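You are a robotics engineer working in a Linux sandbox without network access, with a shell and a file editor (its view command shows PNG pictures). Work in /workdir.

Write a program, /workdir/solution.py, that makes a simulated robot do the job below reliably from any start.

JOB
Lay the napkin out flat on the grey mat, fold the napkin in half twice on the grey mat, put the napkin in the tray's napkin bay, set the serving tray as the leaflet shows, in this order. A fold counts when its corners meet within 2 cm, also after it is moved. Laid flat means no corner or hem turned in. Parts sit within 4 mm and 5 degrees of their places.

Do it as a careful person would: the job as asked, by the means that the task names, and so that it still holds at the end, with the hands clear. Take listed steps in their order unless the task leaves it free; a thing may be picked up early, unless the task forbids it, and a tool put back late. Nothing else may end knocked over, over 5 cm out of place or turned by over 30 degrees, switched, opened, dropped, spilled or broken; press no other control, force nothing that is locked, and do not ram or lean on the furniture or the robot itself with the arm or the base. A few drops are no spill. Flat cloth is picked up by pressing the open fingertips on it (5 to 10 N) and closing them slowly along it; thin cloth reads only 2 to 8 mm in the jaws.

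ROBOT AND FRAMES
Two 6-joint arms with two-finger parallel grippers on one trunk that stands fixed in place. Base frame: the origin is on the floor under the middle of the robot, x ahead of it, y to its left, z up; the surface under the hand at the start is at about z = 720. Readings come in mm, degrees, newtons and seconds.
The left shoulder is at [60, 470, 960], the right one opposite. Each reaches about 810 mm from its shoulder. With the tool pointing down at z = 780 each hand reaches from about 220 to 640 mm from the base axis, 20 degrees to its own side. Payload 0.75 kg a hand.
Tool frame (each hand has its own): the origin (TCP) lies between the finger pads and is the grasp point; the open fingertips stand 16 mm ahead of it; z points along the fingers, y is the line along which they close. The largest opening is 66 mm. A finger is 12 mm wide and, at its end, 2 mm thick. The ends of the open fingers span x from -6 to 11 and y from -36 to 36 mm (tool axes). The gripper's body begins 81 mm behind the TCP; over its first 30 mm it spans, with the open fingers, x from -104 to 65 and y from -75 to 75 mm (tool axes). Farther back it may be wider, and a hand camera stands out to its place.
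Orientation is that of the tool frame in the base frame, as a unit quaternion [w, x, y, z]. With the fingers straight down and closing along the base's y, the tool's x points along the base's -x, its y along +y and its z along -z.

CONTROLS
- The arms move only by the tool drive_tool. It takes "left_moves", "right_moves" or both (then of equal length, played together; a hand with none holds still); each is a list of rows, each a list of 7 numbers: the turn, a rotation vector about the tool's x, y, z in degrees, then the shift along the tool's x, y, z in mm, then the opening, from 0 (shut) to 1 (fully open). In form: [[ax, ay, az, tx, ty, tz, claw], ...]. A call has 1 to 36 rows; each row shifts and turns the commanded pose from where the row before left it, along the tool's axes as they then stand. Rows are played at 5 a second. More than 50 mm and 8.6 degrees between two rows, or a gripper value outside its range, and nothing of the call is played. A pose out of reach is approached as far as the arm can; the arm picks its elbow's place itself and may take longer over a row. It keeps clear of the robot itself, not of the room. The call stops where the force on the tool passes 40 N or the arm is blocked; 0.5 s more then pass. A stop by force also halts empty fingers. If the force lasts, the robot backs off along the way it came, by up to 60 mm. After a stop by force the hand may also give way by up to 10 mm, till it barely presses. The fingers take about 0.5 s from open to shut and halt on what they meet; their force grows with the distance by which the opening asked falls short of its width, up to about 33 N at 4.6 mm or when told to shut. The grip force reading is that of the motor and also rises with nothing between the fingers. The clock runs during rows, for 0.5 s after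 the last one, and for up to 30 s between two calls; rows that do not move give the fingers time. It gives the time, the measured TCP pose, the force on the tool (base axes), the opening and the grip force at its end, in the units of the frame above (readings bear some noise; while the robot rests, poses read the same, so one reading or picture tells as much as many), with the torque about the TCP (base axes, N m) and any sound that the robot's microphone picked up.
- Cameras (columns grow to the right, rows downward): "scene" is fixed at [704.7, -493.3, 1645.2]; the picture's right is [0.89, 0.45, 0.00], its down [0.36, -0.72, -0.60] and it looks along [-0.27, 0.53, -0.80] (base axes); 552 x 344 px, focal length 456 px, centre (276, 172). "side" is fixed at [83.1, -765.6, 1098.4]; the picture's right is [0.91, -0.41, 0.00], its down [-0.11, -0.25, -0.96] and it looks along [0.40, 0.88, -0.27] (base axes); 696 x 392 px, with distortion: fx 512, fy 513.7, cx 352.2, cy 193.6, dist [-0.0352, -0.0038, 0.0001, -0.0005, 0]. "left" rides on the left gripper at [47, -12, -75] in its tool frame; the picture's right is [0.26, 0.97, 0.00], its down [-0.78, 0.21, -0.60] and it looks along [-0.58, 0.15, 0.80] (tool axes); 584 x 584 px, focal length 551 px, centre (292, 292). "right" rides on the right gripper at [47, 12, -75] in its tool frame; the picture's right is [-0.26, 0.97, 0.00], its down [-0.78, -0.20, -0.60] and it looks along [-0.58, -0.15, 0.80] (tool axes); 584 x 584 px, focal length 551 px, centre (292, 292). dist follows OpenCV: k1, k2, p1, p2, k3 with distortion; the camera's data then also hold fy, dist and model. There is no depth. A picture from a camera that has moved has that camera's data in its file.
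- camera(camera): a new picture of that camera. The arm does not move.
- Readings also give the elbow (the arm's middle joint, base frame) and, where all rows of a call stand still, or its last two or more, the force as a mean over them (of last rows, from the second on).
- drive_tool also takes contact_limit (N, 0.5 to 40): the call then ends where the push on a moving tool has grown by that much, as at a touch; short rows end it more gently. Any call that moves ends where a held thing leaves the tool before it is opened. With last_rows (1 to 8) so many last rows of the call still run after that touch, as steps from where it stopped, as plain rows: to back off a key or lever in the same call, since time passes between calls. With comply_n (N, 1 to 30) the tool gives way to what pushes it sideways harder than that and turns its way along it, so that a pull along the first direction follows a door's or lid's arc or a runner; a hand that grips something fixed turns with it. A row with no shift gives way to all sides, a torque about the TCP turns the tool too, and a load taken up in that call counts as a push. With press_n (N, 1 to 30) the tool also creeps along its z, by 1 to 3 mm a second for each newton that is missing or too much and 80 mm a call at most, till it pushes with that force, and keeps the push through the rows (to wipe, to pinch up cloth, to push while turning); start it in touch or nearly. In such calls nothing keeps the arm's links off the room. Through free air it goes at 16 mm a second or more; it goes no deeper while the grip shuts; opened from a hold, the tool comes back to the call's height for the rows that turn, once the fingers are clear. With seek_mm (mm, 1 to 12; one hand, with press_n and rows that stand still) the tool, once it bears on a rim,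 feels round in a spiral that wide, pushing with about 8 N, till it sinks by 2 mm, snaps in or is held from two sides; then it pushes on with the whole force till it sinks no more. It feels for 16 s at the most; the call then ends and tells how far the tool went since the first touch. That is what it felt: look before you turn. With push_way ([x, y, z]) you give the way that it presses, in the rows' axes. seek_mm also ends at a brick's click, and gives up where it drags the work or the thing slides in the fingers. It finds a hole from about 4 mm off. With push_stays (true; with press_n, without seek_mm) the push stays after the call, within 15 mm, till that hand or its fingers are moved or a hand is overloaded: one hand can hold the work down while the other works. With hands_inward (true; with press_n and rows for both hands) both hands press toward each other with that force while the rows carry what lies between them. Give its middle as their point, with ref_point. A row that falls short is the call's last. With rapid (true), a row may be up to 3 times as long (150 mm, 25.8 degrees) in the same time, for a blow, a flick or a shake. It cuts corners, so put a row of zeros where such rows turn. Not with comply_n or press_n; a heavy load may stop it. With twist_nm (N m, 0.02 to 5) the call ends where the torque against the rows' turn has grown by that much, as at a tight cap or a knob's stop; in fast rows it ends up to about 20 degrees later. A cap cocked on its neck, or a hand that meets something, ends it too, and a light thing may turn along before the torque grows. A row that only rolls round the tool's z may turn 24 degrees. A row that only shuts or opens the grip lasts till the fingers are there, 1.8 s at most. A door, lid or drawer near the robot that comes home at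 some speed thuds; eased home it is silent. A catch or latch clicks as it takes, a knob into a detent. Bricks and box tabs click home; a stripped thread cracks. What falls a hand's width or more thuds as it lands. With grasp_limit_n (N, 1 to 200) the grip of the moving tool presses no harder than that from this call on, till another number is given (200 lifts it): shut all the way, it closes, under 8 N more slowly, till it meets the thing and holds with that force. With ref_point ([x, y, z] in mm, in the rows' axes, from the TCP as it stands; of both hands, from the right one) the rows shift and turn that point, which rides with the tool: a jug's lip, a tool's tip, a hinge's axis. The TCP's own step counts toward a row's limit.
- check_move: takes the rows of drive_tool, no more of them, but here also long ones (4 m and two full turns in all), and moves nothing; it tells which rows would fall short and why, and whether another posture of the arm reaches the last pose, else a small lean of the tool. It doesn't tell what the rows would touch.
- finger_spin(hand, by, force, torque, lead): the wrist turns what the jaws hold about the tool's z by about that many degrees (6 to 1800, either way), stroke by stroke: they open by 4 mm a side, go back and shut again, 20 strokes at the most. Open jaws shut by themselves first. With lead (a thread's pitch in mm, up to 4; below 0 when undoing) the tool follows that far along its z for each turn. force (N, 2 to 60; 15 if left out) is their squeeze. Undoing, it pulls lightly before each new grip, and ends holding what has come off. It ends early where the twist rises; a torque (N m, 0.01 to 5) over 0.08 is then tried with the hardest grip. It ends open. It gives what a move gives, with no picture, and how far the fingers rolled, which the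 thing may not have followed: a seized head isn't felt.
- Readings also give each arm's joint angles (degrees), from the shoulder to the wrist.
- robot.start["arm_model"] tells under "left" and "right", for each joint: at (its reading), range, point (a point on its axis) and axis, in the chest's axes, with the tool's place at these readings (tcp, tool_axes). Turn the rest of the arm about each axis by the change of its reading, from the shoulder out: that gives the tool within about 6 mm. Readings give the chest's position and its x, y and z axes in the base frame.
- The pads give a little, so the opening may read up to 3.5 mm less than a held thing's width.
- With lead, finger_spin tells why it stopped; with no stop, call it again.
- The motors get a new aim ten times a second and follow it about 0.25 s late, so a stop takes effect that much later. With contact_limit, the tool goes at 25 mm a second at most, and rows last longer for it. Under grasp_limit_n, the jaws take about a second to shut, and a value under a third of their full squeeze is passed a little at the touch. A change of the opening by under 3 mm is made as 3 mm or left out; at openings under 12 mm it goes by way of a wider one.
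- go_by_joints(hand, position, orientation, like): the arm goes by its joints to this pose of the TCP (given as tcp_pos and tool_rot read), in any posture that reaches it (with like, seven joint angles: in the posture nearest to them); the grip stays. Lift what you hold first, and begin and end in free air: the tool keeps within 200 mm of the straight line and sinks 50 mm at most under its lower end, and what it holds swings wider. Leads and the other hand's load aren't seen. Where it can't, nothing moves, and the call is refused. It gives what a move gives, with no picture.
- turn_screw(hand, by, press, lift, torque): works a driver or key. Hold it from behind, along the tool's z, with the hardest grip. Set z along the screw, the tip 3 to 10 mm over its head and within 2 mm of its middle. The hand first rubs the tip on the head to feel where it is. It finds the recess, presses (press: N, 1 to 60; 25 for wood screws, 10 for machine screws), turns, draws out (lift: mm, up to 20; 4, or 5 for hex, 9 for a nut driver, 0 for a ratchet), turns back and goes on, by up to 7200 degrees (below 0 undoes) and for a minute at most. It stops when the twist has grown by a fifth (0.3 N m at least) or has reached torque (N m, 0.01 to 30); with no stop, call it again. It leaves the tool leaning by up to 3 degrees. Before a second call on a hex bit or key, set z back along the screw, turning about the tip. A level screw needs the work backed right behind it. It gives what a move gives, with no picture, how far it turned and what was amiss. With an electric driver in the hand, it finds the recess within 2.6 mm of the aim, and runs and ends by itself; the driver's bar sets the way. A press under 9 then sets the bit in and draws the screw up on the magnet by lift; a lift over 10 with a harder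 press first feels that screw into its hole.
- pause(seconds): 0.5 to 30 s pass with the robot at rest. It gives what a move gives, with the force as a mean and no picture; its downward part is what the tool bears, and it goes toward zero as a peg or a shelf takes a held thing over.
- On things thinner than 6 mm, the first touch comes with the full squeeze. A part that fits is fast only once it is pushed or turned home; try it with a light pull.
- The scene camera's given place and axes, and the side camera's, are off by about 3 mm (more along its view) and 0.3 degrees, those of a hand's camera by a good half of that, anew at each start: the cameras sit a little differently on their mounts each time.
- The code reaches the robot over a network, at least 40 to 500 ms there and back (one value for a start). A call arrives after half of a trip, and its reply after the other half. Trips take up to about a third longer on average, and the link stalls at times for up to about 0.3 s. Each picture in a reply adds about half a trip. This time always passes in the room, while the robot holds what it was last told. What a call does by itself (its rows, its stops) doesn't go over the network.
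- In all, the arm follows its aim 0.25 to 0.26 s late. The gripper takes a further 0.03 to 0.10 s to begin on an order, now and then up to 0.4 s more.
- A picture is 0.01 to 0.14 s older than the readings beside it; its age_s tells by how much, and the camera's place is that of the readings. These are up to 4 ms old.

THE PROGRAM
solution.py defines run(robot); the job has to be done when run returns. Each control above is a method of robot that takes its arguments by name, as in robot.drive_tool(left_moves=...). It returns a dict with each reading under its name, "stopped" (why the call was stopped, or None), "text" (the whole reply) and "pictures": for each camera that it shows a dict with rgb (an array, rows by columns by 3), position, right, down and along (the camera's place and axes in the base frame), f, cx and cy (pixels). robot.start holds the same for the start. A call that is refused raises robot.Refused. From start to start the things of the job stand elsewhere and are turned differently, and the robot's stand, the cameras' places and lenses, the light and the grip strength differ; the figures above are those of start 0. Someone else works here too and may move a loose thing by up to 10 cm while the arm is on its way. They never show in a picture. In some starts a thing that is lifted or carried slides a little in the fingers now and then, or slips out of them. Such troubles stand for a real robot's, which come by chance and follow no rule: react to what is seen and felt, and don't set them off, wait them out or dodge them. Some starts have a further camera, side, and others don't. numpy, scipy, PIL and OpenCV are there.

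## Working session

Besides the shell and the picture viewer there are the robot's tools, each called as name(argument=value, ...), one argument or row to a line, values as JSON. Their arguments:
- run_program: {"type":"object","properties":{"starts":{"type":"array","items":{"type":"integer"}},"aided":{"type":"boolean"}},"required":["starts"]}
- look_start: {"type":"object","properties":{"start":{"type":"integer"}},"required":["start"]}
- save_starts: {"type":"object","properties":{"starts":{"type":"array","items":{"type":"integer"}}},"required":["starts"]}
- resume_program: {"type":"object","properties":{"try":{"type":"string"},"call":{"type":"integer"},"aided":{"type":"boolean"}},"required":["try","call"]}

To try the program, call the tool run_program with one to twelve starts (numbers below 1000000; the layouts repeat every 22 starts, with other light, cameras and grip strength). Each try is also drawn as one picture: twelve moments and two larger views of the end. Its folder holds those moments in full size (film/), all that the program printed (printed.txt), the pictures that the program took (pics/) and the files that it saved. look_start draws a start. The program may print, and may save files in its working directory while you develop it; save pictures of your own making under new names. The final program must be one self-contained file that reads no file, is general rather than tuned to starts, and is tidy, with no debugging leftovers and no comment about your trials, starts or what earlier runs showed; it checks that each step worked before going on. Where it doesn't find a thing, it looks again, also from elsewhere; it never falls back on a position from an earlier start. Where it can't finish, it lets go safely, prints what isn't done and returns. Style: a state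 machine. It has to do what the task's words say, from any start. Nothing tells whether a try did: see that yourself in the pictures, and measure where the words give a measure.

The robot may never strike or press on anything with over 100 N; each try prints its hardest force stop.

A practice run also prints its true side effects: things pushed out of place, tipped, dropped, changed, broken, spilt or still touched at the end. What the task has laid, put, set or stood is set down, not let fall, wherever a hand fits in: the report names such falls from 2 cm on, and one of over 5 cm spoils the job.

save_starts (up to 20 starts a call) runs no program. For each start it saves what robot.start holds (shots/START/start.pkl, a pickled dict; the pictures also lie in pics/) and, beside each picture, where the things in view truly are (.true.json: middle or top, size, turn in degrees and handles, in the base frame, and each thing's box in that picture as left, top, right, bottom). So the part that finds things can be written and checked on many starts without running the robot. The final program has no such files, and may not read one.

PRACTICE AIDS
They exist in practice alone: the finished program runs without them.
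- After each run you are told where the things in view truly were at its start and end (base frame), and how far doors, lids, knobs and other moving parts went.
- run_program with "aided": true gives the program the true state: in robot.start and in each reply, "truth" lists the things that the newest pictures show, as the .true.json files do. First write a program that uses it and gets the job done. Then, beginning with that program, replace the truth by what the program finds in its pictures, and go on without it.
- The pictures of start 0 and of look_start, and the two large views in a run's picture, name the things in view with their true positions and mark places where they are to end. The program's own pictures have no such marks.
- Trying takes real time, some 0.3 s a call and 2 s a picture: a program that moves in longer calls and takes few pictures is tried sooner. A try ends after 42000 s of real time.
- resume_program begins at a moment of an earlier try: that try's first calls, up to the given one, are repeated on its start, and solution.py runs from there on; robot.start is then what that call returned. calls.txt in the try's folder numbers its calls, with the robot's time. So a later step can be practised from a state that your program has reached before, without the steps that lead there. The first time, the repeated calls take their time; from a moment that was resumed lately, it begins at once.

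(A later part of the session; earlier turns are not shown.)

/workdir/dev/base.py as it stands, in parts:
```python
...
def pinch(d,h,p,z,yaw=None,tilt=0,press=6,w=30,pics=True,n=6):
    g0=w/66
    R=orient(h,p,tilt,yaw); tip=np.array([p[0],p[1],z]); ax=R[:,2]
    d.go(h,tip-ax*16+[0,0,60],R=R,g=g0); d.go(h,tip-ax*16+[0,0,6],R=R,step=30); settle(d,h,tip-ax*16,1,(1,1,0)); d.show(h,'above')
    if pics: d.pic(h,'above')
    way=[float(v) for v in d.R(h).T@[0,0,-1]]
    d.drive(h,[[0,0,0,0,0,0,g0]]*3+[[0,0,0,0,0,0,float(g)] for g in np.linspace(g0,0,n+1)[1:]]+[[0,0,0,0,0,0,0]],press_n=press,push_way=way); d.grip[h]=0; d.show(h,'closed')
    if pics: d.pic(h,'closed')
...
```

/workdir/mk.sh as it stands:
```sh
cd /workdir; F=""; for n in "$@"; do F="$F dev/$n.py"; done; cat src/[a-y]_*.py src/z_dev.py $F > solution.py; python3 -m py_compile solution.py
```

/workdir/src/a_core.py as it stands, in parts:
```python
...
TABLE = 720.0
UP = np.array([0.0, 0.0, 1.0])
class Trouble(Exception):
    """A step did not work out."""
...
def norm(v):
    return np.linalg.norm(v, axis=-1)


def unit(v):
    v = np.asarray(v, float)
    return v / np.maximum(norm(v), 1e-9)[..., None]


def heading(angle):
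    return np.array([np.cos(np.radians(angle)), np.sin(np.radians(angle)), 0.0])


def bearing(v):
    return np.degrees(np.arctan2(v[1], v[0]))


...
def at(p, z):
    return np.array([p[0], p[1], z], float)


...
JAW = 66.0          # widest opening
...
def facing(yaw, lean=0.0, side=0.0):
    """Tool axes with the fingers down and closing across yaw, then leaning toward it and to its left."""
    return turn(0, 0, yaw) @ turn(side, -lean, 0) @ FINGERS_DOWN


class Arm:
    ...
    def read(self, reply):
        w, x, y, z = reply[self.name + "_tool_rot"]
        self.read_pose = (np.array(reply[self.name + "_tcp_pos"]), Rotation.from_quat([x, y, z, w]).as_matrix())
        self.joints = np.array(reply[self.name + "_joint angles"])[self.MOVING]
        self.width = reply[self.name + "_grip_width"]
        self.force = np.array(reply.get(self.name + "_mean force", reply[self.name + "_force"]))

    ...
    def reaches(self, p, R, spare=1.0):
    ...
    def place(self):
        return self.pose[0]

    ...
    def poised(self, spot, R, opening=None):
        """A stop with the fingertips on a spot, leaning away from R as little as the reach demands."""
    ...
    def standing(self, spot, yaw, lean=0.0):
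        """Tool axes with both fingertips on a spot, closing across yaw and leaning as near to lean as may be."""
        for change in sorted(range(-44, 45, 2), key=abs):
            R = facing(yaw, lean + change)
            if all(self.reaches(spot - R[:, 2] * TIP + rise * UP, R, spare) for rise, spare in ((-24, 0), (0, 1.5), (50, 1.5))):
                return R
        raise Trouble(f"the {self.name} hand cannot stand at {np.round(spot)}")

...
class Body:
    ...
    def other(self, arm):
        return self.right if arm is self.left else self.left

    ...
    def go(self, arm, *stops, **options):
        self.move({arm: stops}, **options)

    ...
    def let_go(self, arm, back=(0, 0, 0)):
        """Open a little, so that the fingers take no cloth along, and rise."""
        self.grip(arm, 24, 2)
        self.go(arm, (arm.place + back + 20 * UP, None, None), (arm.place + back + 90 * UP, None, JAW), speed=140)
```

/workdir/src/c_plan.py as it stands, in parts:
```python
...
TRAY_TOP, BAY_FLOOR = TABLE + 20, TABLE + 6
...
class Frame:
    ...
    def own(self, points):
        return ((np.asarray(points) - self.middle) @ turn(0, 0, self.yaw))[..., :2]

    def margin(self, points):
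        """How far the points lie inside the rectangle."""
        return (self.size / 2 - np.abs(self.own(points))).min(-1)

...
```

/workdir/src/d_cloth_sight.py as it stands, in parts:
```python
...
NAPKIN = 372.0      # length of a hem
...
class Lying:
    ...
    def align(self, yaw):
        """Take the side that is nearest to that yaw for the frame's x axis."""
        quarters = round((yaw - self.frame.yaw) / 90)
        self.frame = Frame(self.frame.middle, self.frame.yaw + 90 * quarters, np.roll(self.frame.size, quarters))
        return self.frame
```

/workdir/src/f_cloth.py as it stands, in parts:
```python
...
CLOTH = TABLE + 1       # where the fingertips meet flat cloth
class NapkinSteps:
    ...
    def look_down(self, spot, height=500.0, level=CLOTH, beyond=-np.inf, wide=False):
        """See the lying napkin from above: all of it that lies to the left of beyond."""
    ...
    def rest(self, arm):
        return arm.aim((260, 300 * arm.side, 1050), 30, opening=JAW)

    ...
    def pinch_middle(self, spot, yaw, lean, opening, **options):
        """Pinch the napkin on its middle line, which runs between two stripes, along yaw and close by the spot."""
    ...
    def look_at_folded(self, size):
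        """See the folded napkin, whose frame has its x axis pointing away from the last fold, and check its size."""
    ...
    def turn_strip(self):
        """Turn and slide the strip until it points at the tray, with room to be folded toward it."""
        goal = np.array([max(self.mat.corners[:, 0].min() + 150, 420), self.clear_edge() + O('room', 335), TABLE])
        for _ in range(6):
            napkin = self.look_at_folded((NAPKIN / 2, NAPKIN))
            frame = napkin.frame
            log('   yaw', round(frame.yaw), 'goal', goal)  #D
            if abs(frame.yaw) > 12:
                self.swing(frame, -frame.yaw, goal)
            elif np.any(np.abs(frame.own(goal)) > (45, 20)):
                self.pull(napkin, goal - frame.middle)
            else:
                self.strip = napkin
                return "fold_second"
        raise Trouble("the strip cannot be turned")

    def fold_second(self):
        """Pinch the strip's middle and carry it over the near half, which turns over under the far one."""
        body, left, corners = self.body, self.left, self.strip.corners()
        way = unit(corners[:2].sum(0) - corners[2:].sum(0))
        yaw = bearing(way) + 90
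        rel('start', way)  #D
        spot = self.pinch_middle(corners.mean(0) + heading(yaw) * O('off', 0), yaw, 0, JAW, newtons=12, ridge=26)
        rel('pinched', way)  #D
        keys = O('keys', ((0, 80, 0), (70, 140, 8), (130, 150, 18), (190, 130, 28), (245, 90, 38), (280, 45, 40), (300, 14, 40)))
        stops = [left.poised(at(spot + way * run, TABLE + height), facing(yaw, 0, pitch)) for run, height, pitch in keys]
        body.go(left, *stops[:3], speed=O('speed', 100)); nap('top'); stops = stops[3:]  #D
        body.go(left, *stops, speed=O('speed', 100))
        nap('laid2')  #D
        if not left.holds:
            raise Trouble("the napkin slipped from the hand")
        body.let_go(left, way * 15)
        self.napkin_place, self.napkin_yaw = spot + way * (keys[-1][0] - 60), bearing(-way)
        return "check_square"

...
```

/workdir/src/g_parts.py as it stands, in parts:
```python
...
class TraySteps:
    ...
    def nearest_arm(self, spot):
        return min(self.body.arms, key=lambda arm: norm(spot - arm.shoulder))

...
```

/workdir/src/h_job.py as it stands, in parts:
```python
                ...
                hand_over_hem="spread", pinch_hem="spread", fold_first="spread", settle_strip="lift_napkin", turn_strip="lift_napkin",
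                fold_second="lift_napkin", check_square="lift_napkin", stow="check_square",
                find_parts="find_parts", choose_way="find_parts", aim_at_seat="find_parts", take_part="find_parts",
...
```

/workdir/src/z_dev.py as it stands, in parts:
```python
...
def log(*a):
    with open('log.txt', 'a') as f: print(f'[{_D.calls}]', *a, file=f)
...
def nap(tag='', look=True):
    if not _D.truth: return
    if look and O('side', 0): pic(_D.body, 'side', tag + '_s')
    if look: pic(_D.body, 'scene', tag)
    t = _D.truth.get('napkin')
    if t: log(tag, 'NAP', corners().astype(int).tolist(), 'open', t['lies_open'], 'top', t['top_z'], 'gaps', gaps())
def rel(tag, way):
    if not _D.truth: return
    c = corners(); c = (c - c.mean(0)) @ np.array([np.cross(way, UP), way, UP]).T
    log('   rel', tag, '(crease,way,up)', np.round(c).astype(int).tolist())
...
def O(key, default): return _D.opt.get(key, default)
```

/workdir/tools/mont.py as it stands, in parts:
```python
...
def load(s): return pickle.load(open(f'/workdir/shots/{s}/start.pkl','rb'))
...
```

```bash
cd /workdir && cat src/d_cloth_sight.py src/c_plan.py src/z_dev.py; cat tools/q.py
```

```text
# ------------------------------------------------------- seeing the napkin

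NAPKIN = 372.0      # length of a hem
CHECK = NAPKIN / 12.5   # period of its pattern


def redness(rgb):
    r, g, b = np.moveaxis(rgb / (rgb.sum(-1, keepdims=True) + 40), -1, 0)
    return r - g - 1.6 * np.abs(g - b - 0.004) - np.maximum(g - b - 0.025, 0)


def checks(red):
    """The red checks of the napkin and the pink ones that adjoin them."""
    pink = cv2.morphologyEx((red > 0.028).astype(np.uint8), cv2.MORPH_OPEN, disc(3))
    strong = cv2.morphologyEx((red > 0.085).astype(np.uint8), cv2.MORPH_OPEN, disc(3))
    _, labels = cv2.connectedComponents(pink)
    return np.isin(labels, np.unique(labels[(strong > 0) & (pink > 0)])).astype(np.uint8)


def outline_in(view, distance):
    """Where a picture shows the napkin (1), something else (0) or nothing that can be told (-1)."""
    per_mm = view.focal[0] / distance
    mask = cv2.morphologyEx(checks(redness(balanced(view))), cv2.MORPH_CLOSE, disc(24 * per_mm))
    mask = cv2.dilate(mask, disc(6 * per_mm)).astype(np.int8)
    mask[view.free() == 0] = -1
    return mask


def sample(image, pixels, outside):
    u = np.round(pixels).astype(int)
    inside = (u >= 0).all(-1) & (u < image.shape[1::-1]).all(-1)
    return np.where(inside, image[np.where(inside, u[..., 1], 0), np.where(inside, u[..., 0], 0)], outside)


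def stripe_border(view, spot, way):
    """The spot, moved that way or back onto the nearest border between two stripes."""
    steps, rows = np.arange(-44.0, 45.0), np.arange(-30.0, 31.0, 2)[:, None]
    red = view.shows(redness(balanced(view)), spot + rows[..., None] * np.cross(way, UP) + steps[:, None] * way)
    weights = np.isfinite(red) * np.cos(steps / 90 * np.pi) ** 2 * np.cos(rows / 64 * np.pi) + 1e-9
    red = np.clip(np.nan_to_num(red), 0, 0.25)
    wave = ((red - np.average(red, 1, weights, keepdims=True)) * weights).sum(0) @ np.exp(-2j * np.pi / CHECK * steps)
    return spot + way * wrap(CHECK * (0.25 - np.angle(wave) / (2 * np.pi)), CHECK / 2)


class Hanging:
    """The lower end of the hanging napkin, carved out by its outlines in several views."""

    def __init__(self, views, grip):
        self.views = views
        self.masks = [outline_in(view, norm(view.eye[:2] - grip[:2])) for view in views]
        span = np.arange(-170, 171, 4.0)
        grid = np.stack(np.meshgrid(grip[0] + span, grip[1] + span, np.arange(max(grip[2] - 600, TABLE + 40), grip[2] - 80, 4.0),
                                    indexing="ij"), -1)
        votes = np.array([sample(mask, view.project(grid), -1) for view, mask in zip(views, self.masks)])
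        labels, count = ndimage.label((votes != 0).all(0) & ((votes > 0).sum(0) >= 2), np.ones((3, 3, 3)))
        if not count:
            raise Trouble("the napkin is not seen hanging from the hand")
        sizes = np.bincount(labels.ravel())[1:]
        self.tip = self.lowest(grid[np.isin(labels, 1 + np.flatnonzero(sizes > 0.05 * sizes.max()))])
        # Seen edge-on, the very tip is too thin to show, so one view may miss it.
        self.tip = self.lowest(grid[(norm(grid - self.tip) < 38) & ((votes > 0).sum(0) >= 2)])
        self.sure = all(sample(mask, view.project(self.tip - 12 * UP), -1) >= 0 for view, mask in zip(views, self.masks))

    @staticmethod
    def lowest(points):
        points = points[points[:, 2] < points[:, 2].min() + 3]
        return points[np.argmin(norm(points - np.median(points, 0)))] + UP

    def section(self, height):
        """The middle of the napkin that far above its tip, and the way from there to one of its hems."""
        middle = self.tip
        for level in np.linspace(0, height, int(height / 6) + 1)[1:]:
            middle = at(middle, self.tip[2] + level)
            acrosses, middles, halves = [], [], []
            steps = np.arange(-level * 1.5 - 15, level * 1.5 + 15)
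            for view, mask in zip(self.views, self.masks):
                across = unit(np.cross(UP, middle - view.eye))
                runs, count = ndimage.label(sample(mask, view.project(middle + steps[:, None] * across), -1) > 0)
                if count:
                    run = steps[runs == runs[runs > 0][np.argmin(np.abs(steps[runs > 0]))]]
                    acrosses.append(across[:2])
                    middles.append(run.mean())
                    halves.append(max(np.ptp(run) / 2 - 3, 0))
            if len(acrosses) < 2:
                raise Trouble("the napkin's tip is not seen clearly")
            middle = middle + at(np.linalg.lstsq(acrosses, middles, rcond=None)[0], 0)
        ways = np.array([heading(a) for a in range(0, 180, 3)])
        shares = np.abs(ways[:, :2] @ np.transpose(acrosses))
        lengths = np.minimum(shares @ halves / (shares ** 2).sum(1), 1.1 * height)
        best = np.argmin(norm(shares * lengths[:, None] - halves))
        return middle, ways[best] * lengths[best]


class Lying:
    """The outline and pattern of the napkin where it lies, from views above it."""

    def __init__(self, views, level=TABLE + 1):
        self.level, points = level, plan(level)
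        images = [balanced(view) for view in views]
        self.red = mosaic(views, map(redness, images), points)
        pink, strong = (cv2.morphologyEx((self.red > least).astype(np.uint8), cv2.MORPH_OPEN, disc(3))
                        for least in (0.026, 0.085))
        pink &= cv2.dilate(strong, disc(44 / CELL))
        labels, _ = ndimage.label(cv2.morphologyEx(pink, cv2.MORPH_CLOSE, disc(34 / CELL)))
        sizes = np.bincount(labels.ravel(), minlength=2)[1:] * CELL ** 2
        if sizes.max() < 0.04 * NAPKIN ** 2:
            raise Trouble("the napkin is not seen")
        self.mask = self.with_white_checks(labels == 1 + sizes.argmax(), mosaic(views, [rgb.min(-1) for rgb in images], points))
        self.share = self.mask.sum() * CELL ** 2 / NAPKIN ** 2
        self.points = points[self.mask]
        self.outline = points[self.mask & ~ndimage.binary_erosion(self.mask)]
        self.hidden = points[self.mask & ndimage.binary_dilation(np.isnan(self.red), iterations=3)]
        middle, size, yaw = cv2.minAreaRect(self.outline[:, :2].astype(np.float32))
        self.frame = Frame(middle, wrap(yaw, 90), np.array(size if abs(wrap(yaw, 180)) < 45 else size[::-1]) + CELL)

    @staticmethod
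    def with_white_checks(mask, light):
        """Add the light patches on the border of the coloured checks, unless they reach far out as the table does."""
        gap = ndimage.distance_transform_edt(~mask) * CELL
        ring = (gap > 14) & (gap < 30) & np.isfinite(light)
        total, weight = (cv2.GaussianBlur(np.where(ring, layer, 0).astype(np.float32), (0, 0), 10 / CELL) for layer in (light, 1))
        patches, _ = ndimage.label((gap > 0) & (light * weight > 1.3 * total))
        mask = mask | ~np.isin(patches, [0, *np.unique(patches[gap > 20])])
        labels, _ = ndimage.label(cv2.morphologyEx(mask.astype(np.uint8), cv2.MORPH_OPEN, disc(3)))
        return ndimage.binary_fill_holes(labels == 1 + np.bincount(labels.ravel())[1:].argmax())

    def depth(self, spots):
        """How far inside the outline the spots lie."""
        cells = np.moveaxis(np.asarray(spots)[..., :2] - PLAN_CORNER, -1, 0) / CELL
        return ndimage.map_coordinates(ndimage.distance_transform_edt(self.mask) * CELL, cells.reshape(2, -1), order=1)

    def stripes(self, spot, yaws, reach=36.0):
        """Strength and phase, as complex numbers, of the stripes that cross each yaw round a spot."""
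        offsets, red = self.points - at(spot, self.level), np.nan_to_num(np.clip(self.red[self.mask], 0, 0.25))
        near = norm(offsets) < reach
        weights = np.cos(norm(offsets[near]) / reach * np.pi / 2)
        red = (red[near] - np.average(red[near], weights=weights)) * weights / weights.sum()
        return np.exp(-2j * np.pi / CHECK * np.array([heading(yaw) for yaw in yaws]) @ offsets[near].T) @ red

    def corner(self, outward):
        """The corner that points about that way: its place, the ways of its hems and how much is cut off it."""
        point = self.outline[np.argmax(self.outline @ heading(outward))]
        near = self.points[norm(self.points - point) < 50]
        inward = bearing(near.mean(0) - point)
        yaws = inward - 45 + np.arange(-30.0, 31.0)
        strength = np.abs(self.stripes(near.mean(0), yaws)) + np.abs(self.stripes(near.mean(0), yaws + 90))
        hems = np.array([heading(yaws[strength.argmax()] + angle) for angle in (0, 90)])
        place = at((np.min(near @ hems.T, 0) - CELL / 2) @ hems, self.level)
        return place, hems, norm(self.outline - place).min()

    def corners(self):
        return np.array([self.corner(self.frame.yaw + angle)[0] for angle in (-135, -45, 45, 135)])

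    def align(self, yaw):
        """Take the side that is nearest to that yaw for the frame's x axis."""
        quarters = round((yaw - self.frame.yaw) / 90)
        self.frame = Frame(self.frame.middle, self.frame.yaw + 90 * quarters, np.roll(self.frame.size, quarters))
        return self.frame


# ------------------------------------------------------ the table from above

CELL = 2.0
PLAN_CORNER, PLAN_CELLS = np.array([130.0, -560.0]), (390, 740)
MAT_SIZE, TRAY_SIZE = np.array([540.0, 560.0]), np.array([330.0, 270.0])
TRAY_TOP, BAY_FLOOR = TABLE + 20, TABLE + 6


def plan(level):
    """A grid of points over the table: rows run along x, columns along y."""
    cells = np.moveaxis(np.indices(PLAN_CELLS), 0, -1)
    return np.dstack([PLAN_CORNER + cells * CELL, np.full(PLAN_CELLS, level)])


def mosaic(views, images, points):
    """What most of the views show at the points."""
    with warnings.catch_warnings(action="ignore"):
        return np.nanmedian([view.shows(image, points) for view, image in zip(views, images)], 0)


def disc(size):
    size = max(int(size), 1) | 1
    return cv2.getStructuringElement(cv2.MORPH_ELLIPSE, (size, size))


def balanced(view):
    """The picture, smoothed a little and rid of its colour cast."""
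    rgb = cv2.GaussianBlur(view.rgb.astype(np.float32), (0, 0), 0.9)
    pixels = rgb[view.free() > 0][::7]
    pixels = pixels[(pixels.max(1) < 245) & (pixels.min(1) > 45) & (pixels.min(1) > 0.72 * pixels.max(1))]
    cast = np.median(pixels / pixels.mean(1, keepdims=True), 0) if len(pixels) > 500 else 1.0
    return rgb / np.float32(cast)


class Frame:
    """A rectangle on the table."""

    def __init__(self, middle, yaw, size):
        self.middle, self.yaw, self.size = at(middle, TABLE), yaw, np.asarray(size)

    def place(self, x, y, z=TABLE):
        return at(self.middle + turn(0, 0, self.yaw) @ [x, y, 0], z)

    def own(self, points):
        return ((np.asarray(points) - self.middle) @ turn(0, 0, self.yaw))[..., :2]

    def margin(self, points):
        """How far the points lie inside the rectangle."""
        return (self.size / 2 - np.abs(self.own(points))).min(-1)

    @property
    def corners(self):
        return np.array([self.place(*(self.size / 2 * signs)) for signs in ([-1, -1], [1, -1], [1, 1], [-1, 1])])

    @property
    def outline(self):
        return np.linspace(self.corners, np.roll(self.corners, 1, 0), 12).reshape(-1, 3)

    @classmethod
    def found(cls, evidence, size, yaws):
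        """The rectangle of that size whose border has the most evidence inside and the least outside."""
        known = np.isfinite(evidence)
        evidence = np.where(known, evidence, np.mean(evidence[known])).astype(np.float32)
        reach = int(norm(size) / 2 / CELL) + 8
        offsets = np.dstack([*np.indices((2 * reach + 1,) * 2) - reach, np.zeros((2 * reach + 1,) * 2)]) * CELL
        fits = []
        for yaw in yaws:
            margin = cls(np.zeros(2), yaw, size).margin(offsets)
            ring = np.clip(margin / CELL, -1, 1) * (np.abs(margin) < 10)
            scores = cv2.filter2D(evidence, -1, (2 * ring / np.abs(ring).sum()).astype(np.float32))
            scores[:int(size.min() / 2 / CELL)] = 0
            cell = np.unravel_index(scores.argmax(), scores.shape)
            fits.append((scores[cell], cls(PLAN_CORNER + CELL * np.array(cell), yaw, size)))
        return max(fits, key=lambda fit: fit[0])


def brownness(rgb):
    r, g, b = np.moveaxis(rgb, -1, 0)
    return np.clip((r - b - 2 * np.maximum(np.abs(g - (0.35 * r + 0.65 * b)) - 0.15 * (r - b), 0)) / (r + g + b + 20) / 0.13, 0, 1)


def find_tray(views):
    evidence = mosaic(views, [brownness(balanced(view)) for view in views], plan(TRAY_TOP - 4))
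    _, tray = Frame.found(evidence, TRAY_SIZE, np.arange(-42, 43, 3))
    score, tray = Frame.found(evidence, TRAY_SIZE, tray.yaw + np.arange(-2, 2.1, 0.5))
    if score < 0.3:
        raise Trouble("the tray is not seen")
    return tray


def find_mat(views):
    evidence = mosaic(views, [-np.log(balanced(view).mean(2) + 30) for view in views], plan(TABLE))
    score, mat = Frame.found(evidence, MAT_SIZE, np.arange(-6, 7, 2))
    if score < 0.1:
        raise Trouble("the mat is not seen")
    return mat


# ==== development only ====
import pickle, time, os, io, json, traceback
np.set_printoptions(suppress=True, precision=1, linewidth=220)
class _D: n = 0; truth = {}; t0 = time.time(); now = 0; last = None; tag = ''; calls = 0; variant = 0; opt = {}; state = ''
class _Spy:
    def __init__(s, robot):
        s._r = robot; s.start = robot.start; s.Refused = robot.Refused; _D.last = robot.start; _D.t0 = time.time()
        for t in robot.start.get('truth') or []: _D.truth[t['name']] = t
    def __getattr__(s, name):
        f = getattr(s._r, name)
        def call(**kw):
            if time.time() - _D.t0 > O('real', 2400): raise SystemError('out of real time')
            _D.calls += 1; r = f(**kw)
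            for t in r.get('truth') or []: _D.truth[t['name']] = t
            if 'time' in r: _D.now = r['time']; _D.last = r
            open('text.txt','a').write(f'--- {_D.calls} {name} {[(k,len(v) if isinstance(v,list) else v) for k,v in kw.items()]}\n'+r.get('text','')+'\n')
            for k in r:
                if 'out of reach' in k: log('   SHORT', k[:10], r[k])
            if r.get('stopped'): log('   STOP', name, r['stopped'][:110])
            if name == 'camera':
                p = dict(r['pictures'][kw['camera']])
                p.update(cam=kw['camera'], tag=_D.tag, state=_D.state, truth=r.get('truth'), calls=_D.calls, cal={a.name: (a.offsets, a.mount) for a in _D.body.arms},
                         read={k: v for k, v in _D.last.items() if k not in ('pictures', 'text', 'truth', 'arm_model')})
                pickle.dump(p, open(f'p{_D.n:03d}.pkl', 'wb')); _D.n += 1
            return r
        return call
def log(*a):
    with open('log.txt', 'a') as f: print(f'[{_D.calls}]', *a, file=f)
def dev_body(robot):
    if 'arm_model' not in robot.start: robot.start['arm_model'] = pickle.load(open('/workdir/shots/0/start.pkl', 'rb'))['arm_model']
    _D.body = Body(_Spy(robot)); return _D.body
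def show(arm, tag=''):
    p = arm.place; lean, yaw, side = arm.stance(*arm.pose); yaw += arm.azimuth(p)
    log(tag, arm.name, p, f'lean {lean:.1f} side {side:.1f} yaw {yaw:.1f} w {arm.width}', 'F', arm.force)
def pic(b, cam, tag=''):
    _D.tag = tag; v = b.view(cam); _D.tag = ''; return v
def corners(): return np.array(_D.truth['napkin']['own_corners'], float)
def gaps():
    c = corners(); return [int(norm(c[i] - c[j])) for i, j in ((0, 1), (1, 2), (2, 3), (3, 0), (0, 2), (1, 3))]
def nap(tag='', look=True):
    if not _D.truth: return
    if look and O('side', 0): pic(_D.body, 'side', tag + '_s')
    if look: pic(_D.body, 'scene', tag)
    t = _D.truth.get('napkin')
    if t: log(tag, 'NAP', corners().astype(int).tolist(), 'open', t['lies_open'], 'top', t['top_z'], 'gaps', gaps())
def rel(tag, way):
    if not _D.truth: return
    c = corners(); c = (c - c.mean(0)) @ np.array([np.cross(way, UP), way, UP]).T
    log('   rel', tag, '(crease,way,up)', np.round(c).astype(int).tolist())
def off(part, foot):
    t = _D.truth.get(part.name)
    return '' if t is None or foot is None else foot - np.array(t['centre']) + part.height / 2 * UP
def seat_error(part):
    t, tray = _D.truth.get(part.name), _D.truth.get('serving tray')
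    if t is None: return ''
    if part.is_cap: base = np.array(_D.truth[part.seat.name]['centre']) + part.seat.height / 2 * UP
    else: base = Frame(tray['centre'], tray['yaw'] + 90, (1, 1)).place(WELLS_X, part.seat, TRAY_TOP)
    return 'TRUE', np.array(t['centre']) - part.height / 2 * UP - base, 'tilt', t['tilt'], tray['centre'][:2]
def start_no(): return int(os.getcwd().split('start')[-1].split('_')[0])
class _P(pickle.Pickler):
    def persistent_id(s, o):
        if isinstance(o, Arm): return ('arm', o.name)
        if isinstance(o, Body): return ('body',)
        if globals().get(type(o).__name__) is type(o) and type(o).__module__ == Arm.__module__: return ('obj', type(o).__name__, o.__dict__)
class _U(pickle.Unpickler):
    def persistent_load(s, k):
        if k[0] == 'arm': return getattr(_D.body, k[1])
        if k[0] == 'body': return _D.body
        o = object.__new__(globals()[k[1]]); o.__dict__.update(k[2]); return o
def save_state(job, name):
    arms = [(a.offsets, a.mount, a.command, a.opening, a.lag, a.slack) for a in _D.body.arms]
    _P(open(f's{_D.calls:04d}_{name}.pkl', 'wb')).dump((name, _D.calls, arms, {k: v for k, v in job.__dict__.items()}, _D.truth))
def fix_shapes(job):
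    new = all_parts()
    for a, b in zip(new, job.parts): a.foot, a.seated, a.tried = b.foot, b.seated, getattr(b, 'tried', False)
    if getattr(job, 'part', None): job.part = next(p for p in new if p.name == job.part.name)
    job.parts = new
def load_state(job, path):
    name, _D.calls, arms, d, truth = _U(open(path, 'rb')).load(); job.__dict__.update(d); fix_shapes(job); _D.truth = {**truth, **_D.truth}
    for a, v in zip(_D.body.arms, arms): a.offsets, a.mount, a.command, a.opening, a.lag, a.slack = (*v, np.zeros(6))[:6]
    return name
def order():
    """options of this run; resumed runs take theirs in turn from the queue"""
    plan = json.load(open('/workdir/plan.json')); opt = dict(plan.get('all', {}))
    if _D.first['time'] > 1:
        for n, o in enumerate(plan['queue']):
            if o['start'] != start_no(): continue
            try: os.mkdir(f'/workdir/var/{n}'); opt.update(o); break
            except FileExistsError: pass
        else: raise SystemError('no order')
    return opt
def O(key, default): return _D.opt.get(key, default)
"""q.py BEGIN "[(run,start,state,k,{opts}),...]" {all} : write plan.json and list the resume calls"""
import sys,glob,json,os,shutil
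Q=[]
for r,s,st,k,*o in eval(sys.argv[2]):
    f=sorted(glob.glob(f'/workdir/runs/{r:03d}_start{s}/s[0-9]*_{st}.pkl'))[k]; Q.append(dict(start=s,state=f,**({'begin':sys.argv[1]} if sys.argv[1]!='-' else {}),**(o[0] if o else {})))
    print(f'{r:03d}_start{s}',int(os.path.basename(f)[1:5]))
json.dump(dict(all=eval(sys.argv[3]) if len(sys.argv)>3 else {'troubles':0},queue=Q),open('/workdir/plan.json','w')); shutil.rmtree('/workdir/var'); os.mkdir('/workdir/var')
```

```bash
cd /workdir && sed -n 385,420p src_130/f_cloth.py; df -h /workdir | tail -1; du -sh runs; python3 - <<'E'
import pickle,glob
f=sorted(glob.glob('runs/161_start19/p*.pkl'))[-1]
p=pickle.load(open(f,'rb'))
print([t for t in p['truth'] if t['name']=='napkin'])
E
cat runs/161_start19/log.txt | sed -n '/fold_first/,$p' | cut -c1-200; cat tools/row.py tools/geo.py | head -80
```

```text
        return "check_square"

    def check_square(self):
        napkin = self.square = self.look_down(self.napkin_place, 400)
        nap('square', False)  #D
        return "stow"

    def stow(self):
        """Take the folded napkin by its fold and draw it over the tray's rim into the bay."""
        body, left, frame, bay = self.body, self.left, self.square.frame, self.bay
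        spot = frame.place(0, -frame.size[1] / 2 + O('in3', 16), CLOTH)
        body.pinch(left, spot, left.standing(spot, frame.yaw), O('open3', 56), 2, within=4)
        nap('pinched3')  #D
        rim = bay.size[1] / 2

        def stop(y, height):
            return left.poised(bay.place(0, y, TABLE + height), facing(bay.yaw))

        body.go(left, left.poised(at(spot, TABLE + 50), left.pose[1]), stop(rim + 10, O('h3', 75)), stop(rim - 70, O('h3', 75)), speed=70)
        nap('over')  #D
        body.go(left, stop(-30, 50), stop(-rim + 42, 20), speed=70)
        nap('in')  #D
        body.let_go(left)
        self.look_down(bay.middle, 400, BAY_FLOOR + 4)
        nap('stowed', False)  #D
        return None
/dev/vda        252G  8.4G   73G  11% /
6.3G	runs
[{'name': 'napkin', 'centre': [452.0, 395.0, 724.0], 'corners': [[362.0, 302.0, 734.0], [541.0, 302.0, 721.0], [536.0, 479.0, 726.0], [351.0, 468.0, 721.0]], 'top_z': 740.0, 'own_corners': [[536.0, 477.0, 730.0], [530.0, 479.0, 727.0], [535.0, 449.0, 721.0], [537.0, 458.0, 721.0]], 'lies_open': 0.24}]
[135] == fold_first t=266.0 real=173
[140] hang NAP [[713, 420, 765], [697, 413, 764], [545, 80, 757], [575, 75, 756]] open 0.09 top 945.0 gaps [17, 366, 30, 371, 379, 359]
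[140]    span 319 321 [-14.5   1.   -2.4] [10.6  8.5 -4.5] 2.2 1.9
[143] laid NAP [[616, 433, 725], [604, 425, 721], [448, 95, 727], [455, 103, 734]] open 0.44 top 791.0 gaps [14, 365, 12, 367, 377, 355]
[148] free NAP [[615, 435, 725], [604, 427, 721], [448, 99, 727], [456, 106, 733]] open 0.48 top 772.0 gaps [14, 363, 12, 365, 375, 353]
[151] == settle_strip t=294.9 real=262
[155]    seen NAP [[608, 442, 725], [601, 431, 721], [448, 100, 727], [456, 107, 733]] open 0.5 top 747.0 gaps [13, 364, 12, 367, 377, 355]
[155]    views 2 share 0.5 size [198.9 383.2] yaw -23.6 at [453.4 305.4]
[155]    pull [556. 432. 721.] [ 24.3 241.4   0. ] swing 13
[166]    seen NAP [[634, 672, 724], [629, 660, 721], [519, 307, 721], [527, 316, 727]] open 0.51 top 734.0 gaps [13, 369, 13, 371, 382, 358]
[166]    views 2 share 0.5 size [192.9 386.3] yaw -16.4 at [493.  516.9]
[166] strip NAP [[634, 672, 724], [629, 660, 721], [519, 307, 721], [527, 316, 727]] open 0.51 top 734.0 gaps [13, 369, 13, 371, 382, 358]
[166] == turn_strip t=320.6 real=308
[170]    seen NAP [[634, 672, 724], [629, 660, 721], [519, 307, 721], [527, 316, 727]] open 0.51 top 734.0 gaps [13, 369, 13, 371, 382, 358]
[170]    views 2 share 0.5 size [193.3 386.8] yaw -16.3 at [493.6 516.2]
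[170]    yaw -16 goal [446.  648.5 720. ]
[170]    swing 16 [538.2 669.2 720. ] [476.5 751.5 720. ] to [476.5 592.1 720. ]
[181]    seen NAP [[576, 764, 725], [575, 752, 721], [558, 378, 721], [563, 389, 727]] open 0.51 top 734.0 gaps [12, 374, 13, 375, 386, 363]
[181]    views 2 share 0.5 size [191.7 389.1] yaw -1.3 at [480.5 576.5]
[181]    yaw -1 goal [446.  648.5 720. ]
[181]    pull [422. 736. 721.] [-37.6  70.8   0. ] swing 1
[192]    seen NAP [[543, 824, 725], [543, 812, 721], [537, 439, 721], [542, 451, 727]] open 0.51 top 734.0 gaps [12, 373, 14, 373, 385, 361]
[192]    views 2 share 0.5 size [190. 388.] yaw 0.4 at [452.9 634.6]
[192]    yaw 0 goal [446.  648.5 720. ]
[192] == fold_second t=360.4 real=364
[192]    rel start (crease,way,up) [[-3, -192, 2], [-3, -180, -2], [6, 192, -2], [1, 181, 4]]
[194]    line off 3.7
[203] ridge NAP [[542, 807, 725], [542, 797, 721], [536, 458, 721], [541, 469, 727]] open 0.46 top 748.0 gaps [10, 339, 13, 338, 349, 328]
[205]    pinch w 10.6 F jam
[206]    pinch w 2.4 F rocked
[207]    pinch [451.2 638.9 720.4] tips [ 2.9  4.9 -0.4] w 2.4 F [ 1.4  0.9 14.9]
[209] pinched NAP [[543, 782, 724], [542, 777, 721], [538, 469, 721], [541, 485, 727]] open 0.41 top 757.0 gaps [5, 308, 17, 297, 313, 292]
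[209]    rel pinched (crease,way,up) [[-3, -154, 1], [-2, -149, -2], [4, 159, -2], [1, 143, 4]]
[212] top NAP [[538, 537, 723], [529, 534, 721], [536, 490, 721], [539, 506, 722]] open 0.09 top 893.0 gaps [9, 44, 16, 31, 47, 29]
[215] laid2 NAP [[537, 477, 730], [530, 478, 728], [535, 449, 721], [538, 458, 721]] open 0.23 top 762.0 gaps [7, 30, 9, 21, 29, 22]
[217] == check_square t=401.9 real=523
[219]    seen NAP [[536, 477, 730], [530, 479, 727], [535, 449, 721], [537, 458, 721]] open 0.24 top 740.0 gaps [7, 31, 9, 21, 29, 22]
[219]    views 1 share 0.23 size [190.8 184. ] yaw 2.9 at [449.5 393.1]
[219] square NAP [[536, 477, 730], [530, 479, 727], [535, 449, 721], [537, 458, 721]] open 0.24 top 740.0 gaps [7, 31, 9, 21, 29, 22]
[219]    rel end (crease,way,up) [[-2, -11, 5], [4, -13, 2], [0, 17, -4], [-2, 8, -4]]
[219] == end t=404.4 real=525
"""row.py "runs" start "items" "(centre)" "(box)" [N]: one row a run; item = tag[:k] (fixed camera crop), tag! (hand picture) or @state[:k] (top mosaic)"""
import sys,subprocess;sys.path.insert(0,'/workdir/tools')
from geo import *
runs,start,items,C,box=sys.argv[1:6];N=int(sys.argv[6]) if len(sys.argv)>6 else 250;rows=[];S=lib();C=np.array(eval(C),float)
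for r in runs.split():
    rid=r if ':' in r else f'{r}:{start}';P=pics(rid);ims=[]
    for it in items.split():
        tag,k=(it+':0').split(':')[:2];k=int(k);im=np.zeros((N,N,3),np.uint8)
        if tag[0]=='@':
            if subprocess.run(['python3','/workdir/tools/st.py',str([(rid,tag[1:],k)]),str(N),box,'1'],capture_output=True).returncode==0:
                im=cv2.resize(cv2.imread('/workdir/view/m.png')[:,:,::-1].copy(),(N,N))
            ims.append(im);continue
        Q=[p for p in P if p['tag']==tag]
        if k<len(Q):
            p=Q[k]
            if p['cam'] in('left','right'): im=cv2.resize(p['rgb'][::-1,::-1].copy(),(N,N),interpolation=cv2.INTER_AREA)
            else:
                v=mkview(S,p);c=v.project(C);s=N/(420*v.focal[0]/np.linalg.norm(C-v.eye))
                im=cv2.warpAffine(p['rgb'],np.array([[s,0,N/2-s*c[0]],[0,s,N/2-s*c[1]]]),(N,N),flags=cv2.INTER_CUBIC);n=tr(p,'napkin')
                for j,q in enumerate(v.project(np.array(n['own_corners'])) if n else []):
                    q=((q-c)*s+N/2).astype(int);cv2.circle(im,tuple(map(int,q)),3,(0,255,255),1);cv2.putText(im,str(j),(int(q[0])+4,int(q[1])),0,0.45,(0,255,255),1)
        cv2.putText(im,f"{rid} {tag} {k}",(3,N-6),0,0.45,(255,255,0),1);ims.append(im)
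    rows.append(np.hstack(ims))
cv2.imwrite('/workdir/view/m.png',np.vstack(rows)[:,:,::-1])
import sys;sys.path.insert(0,'/workdir/tools')
from mont import *
from scipy.spatial.transform import Rotation as Rot
from scipy.optimize import least_squares
np.set_printoptions(suppress=True,precision=2,linewidth=200)
def camR(p):
    R=np.array([p['right'],p['down'],p['along']]).T
    u,_,vt=np.linalg.svd(R); return u@vt
def proj(p,X,R=None,C=None):
    R=camR(p) if R is None else R; C=p['position'] if C is None else C
    c=(np.atleast_2d(X)-C)@R
    x=c[:,:2]/c[:,2:]
    if 'dist' in p:
        k=p['dist'];r2=(x**2).sum(1,keepdims=True);x=x*(1+k[0]*r2+k[1]*r2**2)
    return x*[p['f'],p.get('fy',p['f'])]+[p['cx'],p['cy']]
def circ(c,r,n=40):
    a=np.linspace(0,2*np.pi,n);return np.c_[c[0]+r*np.cos(a),c[1]+r*np.sin(a),np.full(n,c[2])]
def trayT(t):
    a=np.radians(t['yaw']+90);R=np.array([[np.cos(a),-np.sin(a),0],[np.sin(a),np.cos(a),0],[0,0,1]])
    return lambda X:np.atleast_2d(X)@R.T+[t['centre'][0],t['centre'][1],0]
def draw(im,p,X,col=(0,255,255),R=None,C=None,s=1):
    R_=camR(p) if R is None else R; C_=p['position'] if C is None else C
    if (((X-C_)@R_)[:,2]<10).any(): return
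    u=proj(p,X,R,C)
    cv2.polylines(im,[np.round((u*s-0.5)*16).astype(np.int32)],False,col,1,cv2.LINE_AA,4)
def overlay(p,T,R=None,C=None):
    im=p['rgb'].copy();f=trayT(T['serving tray'])
    rect=np.array([[-165,-135,740],[165,-135,740],[165,135,740],[-165,135,740],[-165,-135,740.]])
    for i in range(4): draw(im,p,f(np.linspace(rect[i],rect[i+1],2)),R=R,C=C)
    for k,r,z in [('salt pot',22,766),('oregano pot',22,766),('pepper pot',22,766),('oil cruet',11,815),('blue lid',22,728),('green lid',22,728),('black lid',22,728),('yellow stopper',11.5,744)]:
        draw(im,p,circ([*T[k]['centre'][:2],z],r),R=R,C=C)
    return im
def ortho(p,x0,x1,y0,y1,z,res=1.0,f=None,R=None,C=None):
    xs=np.arange(x1,x0,-res);ys=np.arange(y1,y0,-res)
    X=np.stack([*np.meshgrid(xs,ys,indexing='ij'),np.full((len(xs),len(ys)),float(z))],-1).reshape(-1,3)
    if f: X=f(X)
    u=(proj(p,X,R,C)-0.5).reshape(len(xs),len(ys),2).astype(np.float32)
    return cv2.remap(p['rgb'],u[...,0],u[...,1],cv2.INTER_CUBIC)
def grid(im,x1,y1,res,step=50):
    im=im.copy()
    for x in np.arange(np.floor(x1/step)*step,x1-im.shape[0]*res,-step):
        r=int((x1-x)/res);cv2.line(im,(0,r),(12,r),(0,255,255),1);cv2.putText(im,str(int(x)),(14,r+4),0,0.4,(0,255,255),1)
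    for y in np.arange(np.floor(y1/step)*step,y1-im.shape[1]*res,-step):
        r=int((y1-y)/res);cv2.line(im,(r,0),(r,12),(0,255,255),1);cv2.putText(im,str(int(y)),(r-10,24),0,0.4,(0,255,255),1)
    return im
import types
def lib():
    m=types.ModuleType('lib'); src=''.join(open(f).read() for f in sorted(glob.glob('/workdir/src/[a-y]_*.py')))
    exec(compile(src,'lib','exec'),m.__dict__); return m
_model=load(0)['arm_model']
def mkview(S,p):
    arm=None
    if p['cam'] in('left','right'):
        st=dict(p['read']);st['arm_model']=_model
        arm=S.Arm(p['cam'],st)
        if 'cal' in p: arm.offsets,arm.mount=p['cal'][p['cam']]
```

```bash
cd /workdir && cut -c1-220 runs/124_start6/log.txt | tail -22; ls runs/124_start6 | head -30; python3 tools/row.py "124" 6 "pinched3 over in @stow" "(430,120,760)" "(250,550,-170,130)" 330
```

```text
[218] options {'troubles': 0, 'start': 6, 'state': '/workdir/runs/110_start6/s0218_fold_second.pkl'}
[218] == fold_second t=0 real=0
[226] ridge NAP [[628, 507, 721], [480, 197, 721], [472, 189, 721], [622, 501, 721]] open 0.48 top 743.0 gaps [343, 11, 346, 8, 354, 335]
[228]    pinch [482.6 375.  723.3] tips [-0.5  5.   0. ] w 2.7 F [-0.2  1.8 17.9]
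[229] pinched NAP [[619, 495, 721], [484, 219, 722], [476, 206, 721], [616, 490, 721]] open 0.43 top 768.0 gaps [307, 15, 316, 5, 322, 301]
[232] hang2 NAP [[433, 556, 751], [440, 505, 781], [441, 503, 767], [433, 555, 754]] open 0.08 top 957.0 gaps [59, 14, 54, 3, 55, 57]
[234] laid2 NAP [[469, 340, 721], [447, 316, 721], [447, 334, 721], [473, 336, 721]] open 0.25 top 750.0 gaps [32, 18, 26, 5, 22, 32]
[236] == check_square t=457.0 real=307
[240]    seen NAP [[469, 341, 721], [447, 316, 721], [447, 334, 721], [473, 337, 721]] open 0.27 top 740.0 gaps [33, 18, 26, 5, 23, 33]
[240]    views 2 share 0.27 size [190.8 209.7] yaw -1.0 at [393.2 243. ]
[240] square NAP [[469, 341, 721], [447, 316, 721], [447, 334, 721], [473, 337, 721]] open 0.27 top 740.0 gaps [33, 18, 26, 5, 23, 33]
[240] == stow t=462.4 real=314
[246]    pinch [391.6 154.2 723.2] tips [ 0.7 -0.2 -0.2] w 2.5 F [-0.3  1.4  9.1]
[247] pinched3 NAP [[472, 319, 722], [448, 299, 721], [449, 316, 721], [475, 317, 721]] open 0.24 top 745.0 gaps [31, 17, 26, 3, 23, 32]
[249] over NAP [[456, 174, 722], [432, 168, 721], [435, 185, 721], [457, 178, 722]] open 0.22 top 805.0 gaps [24, 17, 23, 4, 23, 26]
[251] in NAP [[460, 56, 727], [438, 51, 727], [440, 66, 727], [460, 61, 727]] open 0.23 top 763.0 gaps [22, 15, 20, 5, 22, 24]
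[257]    seen NAP [[460, 62, 727], [439, 57, 727], [442, 72, 727], [460, 66, 727]] open 0.25 top 755.0 gaps [21, 15, 18, 4, 20, 22]
[257]    views 2 share 0.26 size [189.2 213.1] yaw -9.2 at [377.4 -12.6]
[257] stowed NAP [[460, 62, 727], [439, 57, 727], [442, 72, 727], [460, 66, 727]] open 0.25 top 755.0 gaps [21, 15, 18, 4, 20, 22]
[257] == end t=497.6 real=512
calls.txt
film.png
log.txt
p000.pkl
p001.pkl
p002.pkl
p003.pkl
p004.pkl
p005.pkl
p006.pkl
p007.pkl
p008.pkl
p009.pkl
p010.pkl
printed.txt
s0218_fold_second.pkl
s0236_check_square.pkl
s0240_stow.pkl
solution.py
text.txt
```

View /workdir/view/m.png

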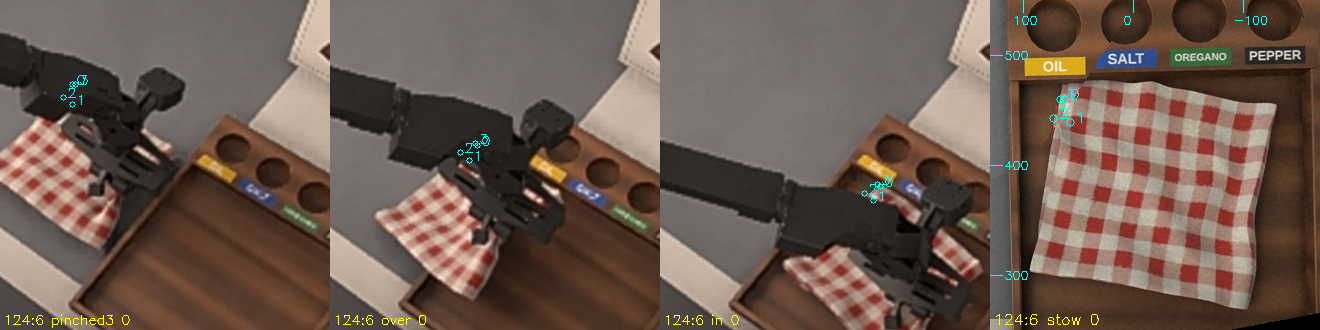

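```bash
cd /workdir && cp -r src src_176 && python3 - <<'E'
s=open('src/f_cloth.py').read()
i=s.index('    def fold_second(self):')
s=s[:i]+'''    def pinch_strip(self):
        """Pinch both layers in the middle of the strip."""
        corners = self.strip.corners()
        way = self.way = unit(corners[:2].sum(0) - corners[2:].sum(0))
        rel('start', way)  #D
        self.pinch_middle(corners.mean(0) + np.cross(UP, way) * O('off', 0), bearing(way) + 90, 0, JAW, newtons=12, ridge=26)
        rel('pinched', way)  #D
        return "fold_second"

    def fold_second(self):
        """Carry the strip's middle over the near half, which turns over under the far one."""
        body, left, way, spot = self.body, self.left, self.way, self.left.tips
        keys = O('keys', ((0, 80, 0), (70, 140, 8), (130, 150, 18), (190, 130, 28), (245, 90, 38), (280, 45, 40), (300, 14, 40)))
        stops = [left.poised(at(spot + way * run, TABLE + height), facing(bearing(way) + 90, 0, pitch)) for run, height, pitch in keys]
        for n in O('cuts', (3,)): body.go(left, *stops[:n], speed=O('speed', 100)); nap('top'); stops = stops[n:]  #D
        body.go(left, *stops, speed=O('speed', 100))
        nap('laid2')  #D
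        if not left.holds:
            raise Trouble("the napkin slipped from the hand")
        body.let_go(left, way * 15)
        self.napkin_place, self.napkin_yaw = spot + way * (keys[-1][0] - 60), bearing(-way)
        return "check_square"

    def check_square(self):
        napkin = self.square = self.look_at_folded((NAPKIN / 2, NAPKIN / 2))
        nap('square', False); rel('end', -heading(self.napkin_yaw))  #D
        return "stow"

    def stow(self):
        """Take the folded napkin by its fold and draw it over the tray's rim into the bay, as far as the hand reaches."""
        body, frame, bay = self.body, self.square.frame, self.bay
        spot = frame.place(16 - frame.size[0] / 2, 0, CLOTH)
        arm, aside = self.left, bay.own(frame.middle)[0]
        if bay.margin(spot) > 0:
            arm, spot = self.nearest_arm(bay.place(0, -80)), at(spot, BAY_FLOOR + 1)
        body.go(body.other(arm), self.rest(body.other(arm)), speed=230)
        body.pinch(arm, spot, arm.standing(spot, frame.yaw - 90), 56, 2, within=4)
        nap('pinched3')  #D
        keys = np.array([(0.2, 135, 75), (-0.4, 55, 75), (-0.4, -30, 50), (0, -86, 22)]) * [aside, 1, 1]
        way = [bay.place(x, y, TABLE + height) for a, b in zip(keys, keys[1:]) for x, y, height in np.linspace(a, b, 4)[1:]]
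        way = [p for p in way[:-1] if bay.own(p)[1] < bay.own(spot)[1]] + way[-1:]
        way = [p for p in way if norm((p - arm.shoulder)[:2]) < 675]
        way = [at(spot, TABLE + 50), *way[:-1], at(way[-1], TABLE + 22)]
        body.go(arm, *[arm.poised(p, facing(bay.yaw)) for p in way], speed=70)
        nap('in')  #D
        body.let_go(arm)
        self.napkin_place, self.napkin_yaw = way[-1] + heading(bay.yaw + 90) * 85, bay.yaw + 90
        return "check_bay"

    def check_bay(self):
        napkin = self.square = self.look_down(self.napkin_place, 400, BAY_FLOOR + 4)
        napkin.align(self.napkin_yaw)
        nap('stowed', False); rel('bay', -heading(self.napkin_yaw)); log('   bay margin', self.bay.margin(napkin.outline).min(), self.bay.own(napkin.frame.middle))  #D
        if self.bay.margin(napkin.outline).min() < 0:
            return "stow"
        return "find_parts"
'''
s=s.replace('''                self.strip = napkin
                return "fold_second"''','''                self.strip = napkin
                return "pinch_strip"''')
open('src/f_cloth.py','w').write(s)
s=open('src/h_job.py').read()
s=s.replace('fold_second="lift_napkin", check_square="lift_napkin", stow="check_square",','pinch_strip="turn_strip", fold_second="lift_napkin", check_square="lift_napkin", stow="check_square", check_bay="lift_napkin",')
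open('src/h_job.py','w').write(s)
E
sh mk.sh main; python3 tools/q.py pinch_strip "[(161,19,'fold_second',0,{'keys':((0,80,0),(80,150,8),(150,170,15),(200,152,25),(250,108,35),(290,55,40),(310,14,40)),'cuts':(3,1,1),'side':1,'until':'find_parts'})]"
```

```text
161_start19 192
```

resume_program(
  try="161_start19",
  call=192,
  aided=true,
)

```text
start 19: the program ran to its end; ended at 451 s after 49 calls; force stops 0; side effects: none; picture: runs/177_start19/film.png
truly, at the start (base frame, mm): napkin middle [420.0, 146.0, 747.0], its own corners [[342.0, 254.0, 727.0], [356.0, 82.0, 727.0], [413.0, 136.0, 797.0], [521.0, 231.0, 727.0]], 21% lying open; grey mat top [568.0, 520.0, 720.0], turned -90.0 degrees; tray's napkin bay top [410.0, 154.0, 726.0], turned -97.0 degrees; serving tray middle [450.0, 149.0, 730.0], turned -97.0 degrees; oil cruet middle [643.0, -55.0, 767.0], turned 118.0 degrees; yellow stopper middle [480.0, -200.0, 733.0], turned 96.0 degrees; salt pot middle [551.0, -117.0, 743.0], turned -176.0 degrees; blue lid middle [619.0, -153.0, 732.0], turned 159.0 degrees; oregano pot middle [432.0, -135.0, 743.0], turned -17.0 degrees; green lid middle [403.0, -212.0, 732.0], turned -81.0 degrees; pepper pot middle [362.0, -96.0, 743.0], turned -104.0 degrees; black lid middle [310.0, -164.0, 732.0], turned 85.0 degrees
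truly, at the end (base frame, mm): napkin middle [415.0, 148.0, 733.0], its own corners [[498.0, 226.0, 727.0], [497.0, 225.0, 724.0], [497.0, 255.0, 721.0], [483.0, 224.0, 721.0]], 26% lying open; grey mat top [568.0, 520.0, 720.0], turned -90.0 degrees; tray's napkin bay top [380.0, 47.0, 726.0], turned -92.0 degrees; serving tray middle [420.0, 46.0, 730.0], turned -92.0 degrees; oil cruet middle [643.0, -55.0, 767.0], turned 118.0 degrees; yellow stopper middle [480.0, -200.0, 733.0], turned 96.0 degrees; salt pot middle [551.0, -117.0, 743.0], turned -176.0 degrees; blue lid middle [619.0, -153.0, 732.0], turned 159.0 degrees; oregano pot middle [432.0, -135.0, 743.0], turned -17.0 degrees; green lid middle [403.0, -212.0, 732.0], turned -81.0 degrees; pepper pot middle [361.0, -113.0, 743.0], turned -114.0 degrees; black lid middle [310.0, -164.0, 732.0], turned 85.0 degrees; olive oil tin middle [362.0, -375.0, 740.0], turned 0.0 degrees; caper jar middle [493.0, -375.0, 753.0], turned -90.0 degrees; brown carton left wall middle [418.0, -540.0, 728.0], turned to 2.0 degrees (shut 90.0, open 0.0)
truly, parts that move: brown carton left wall turns from 90 (shut) to 0 (open) degrees: 2 at the start, 2 to 2 on the way, 2 at the end; brown carton left top flap turns from 90 (shut) to 0 (open) degrees: 0 at the start, 0 to 0 on the way, 0 at the end
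```

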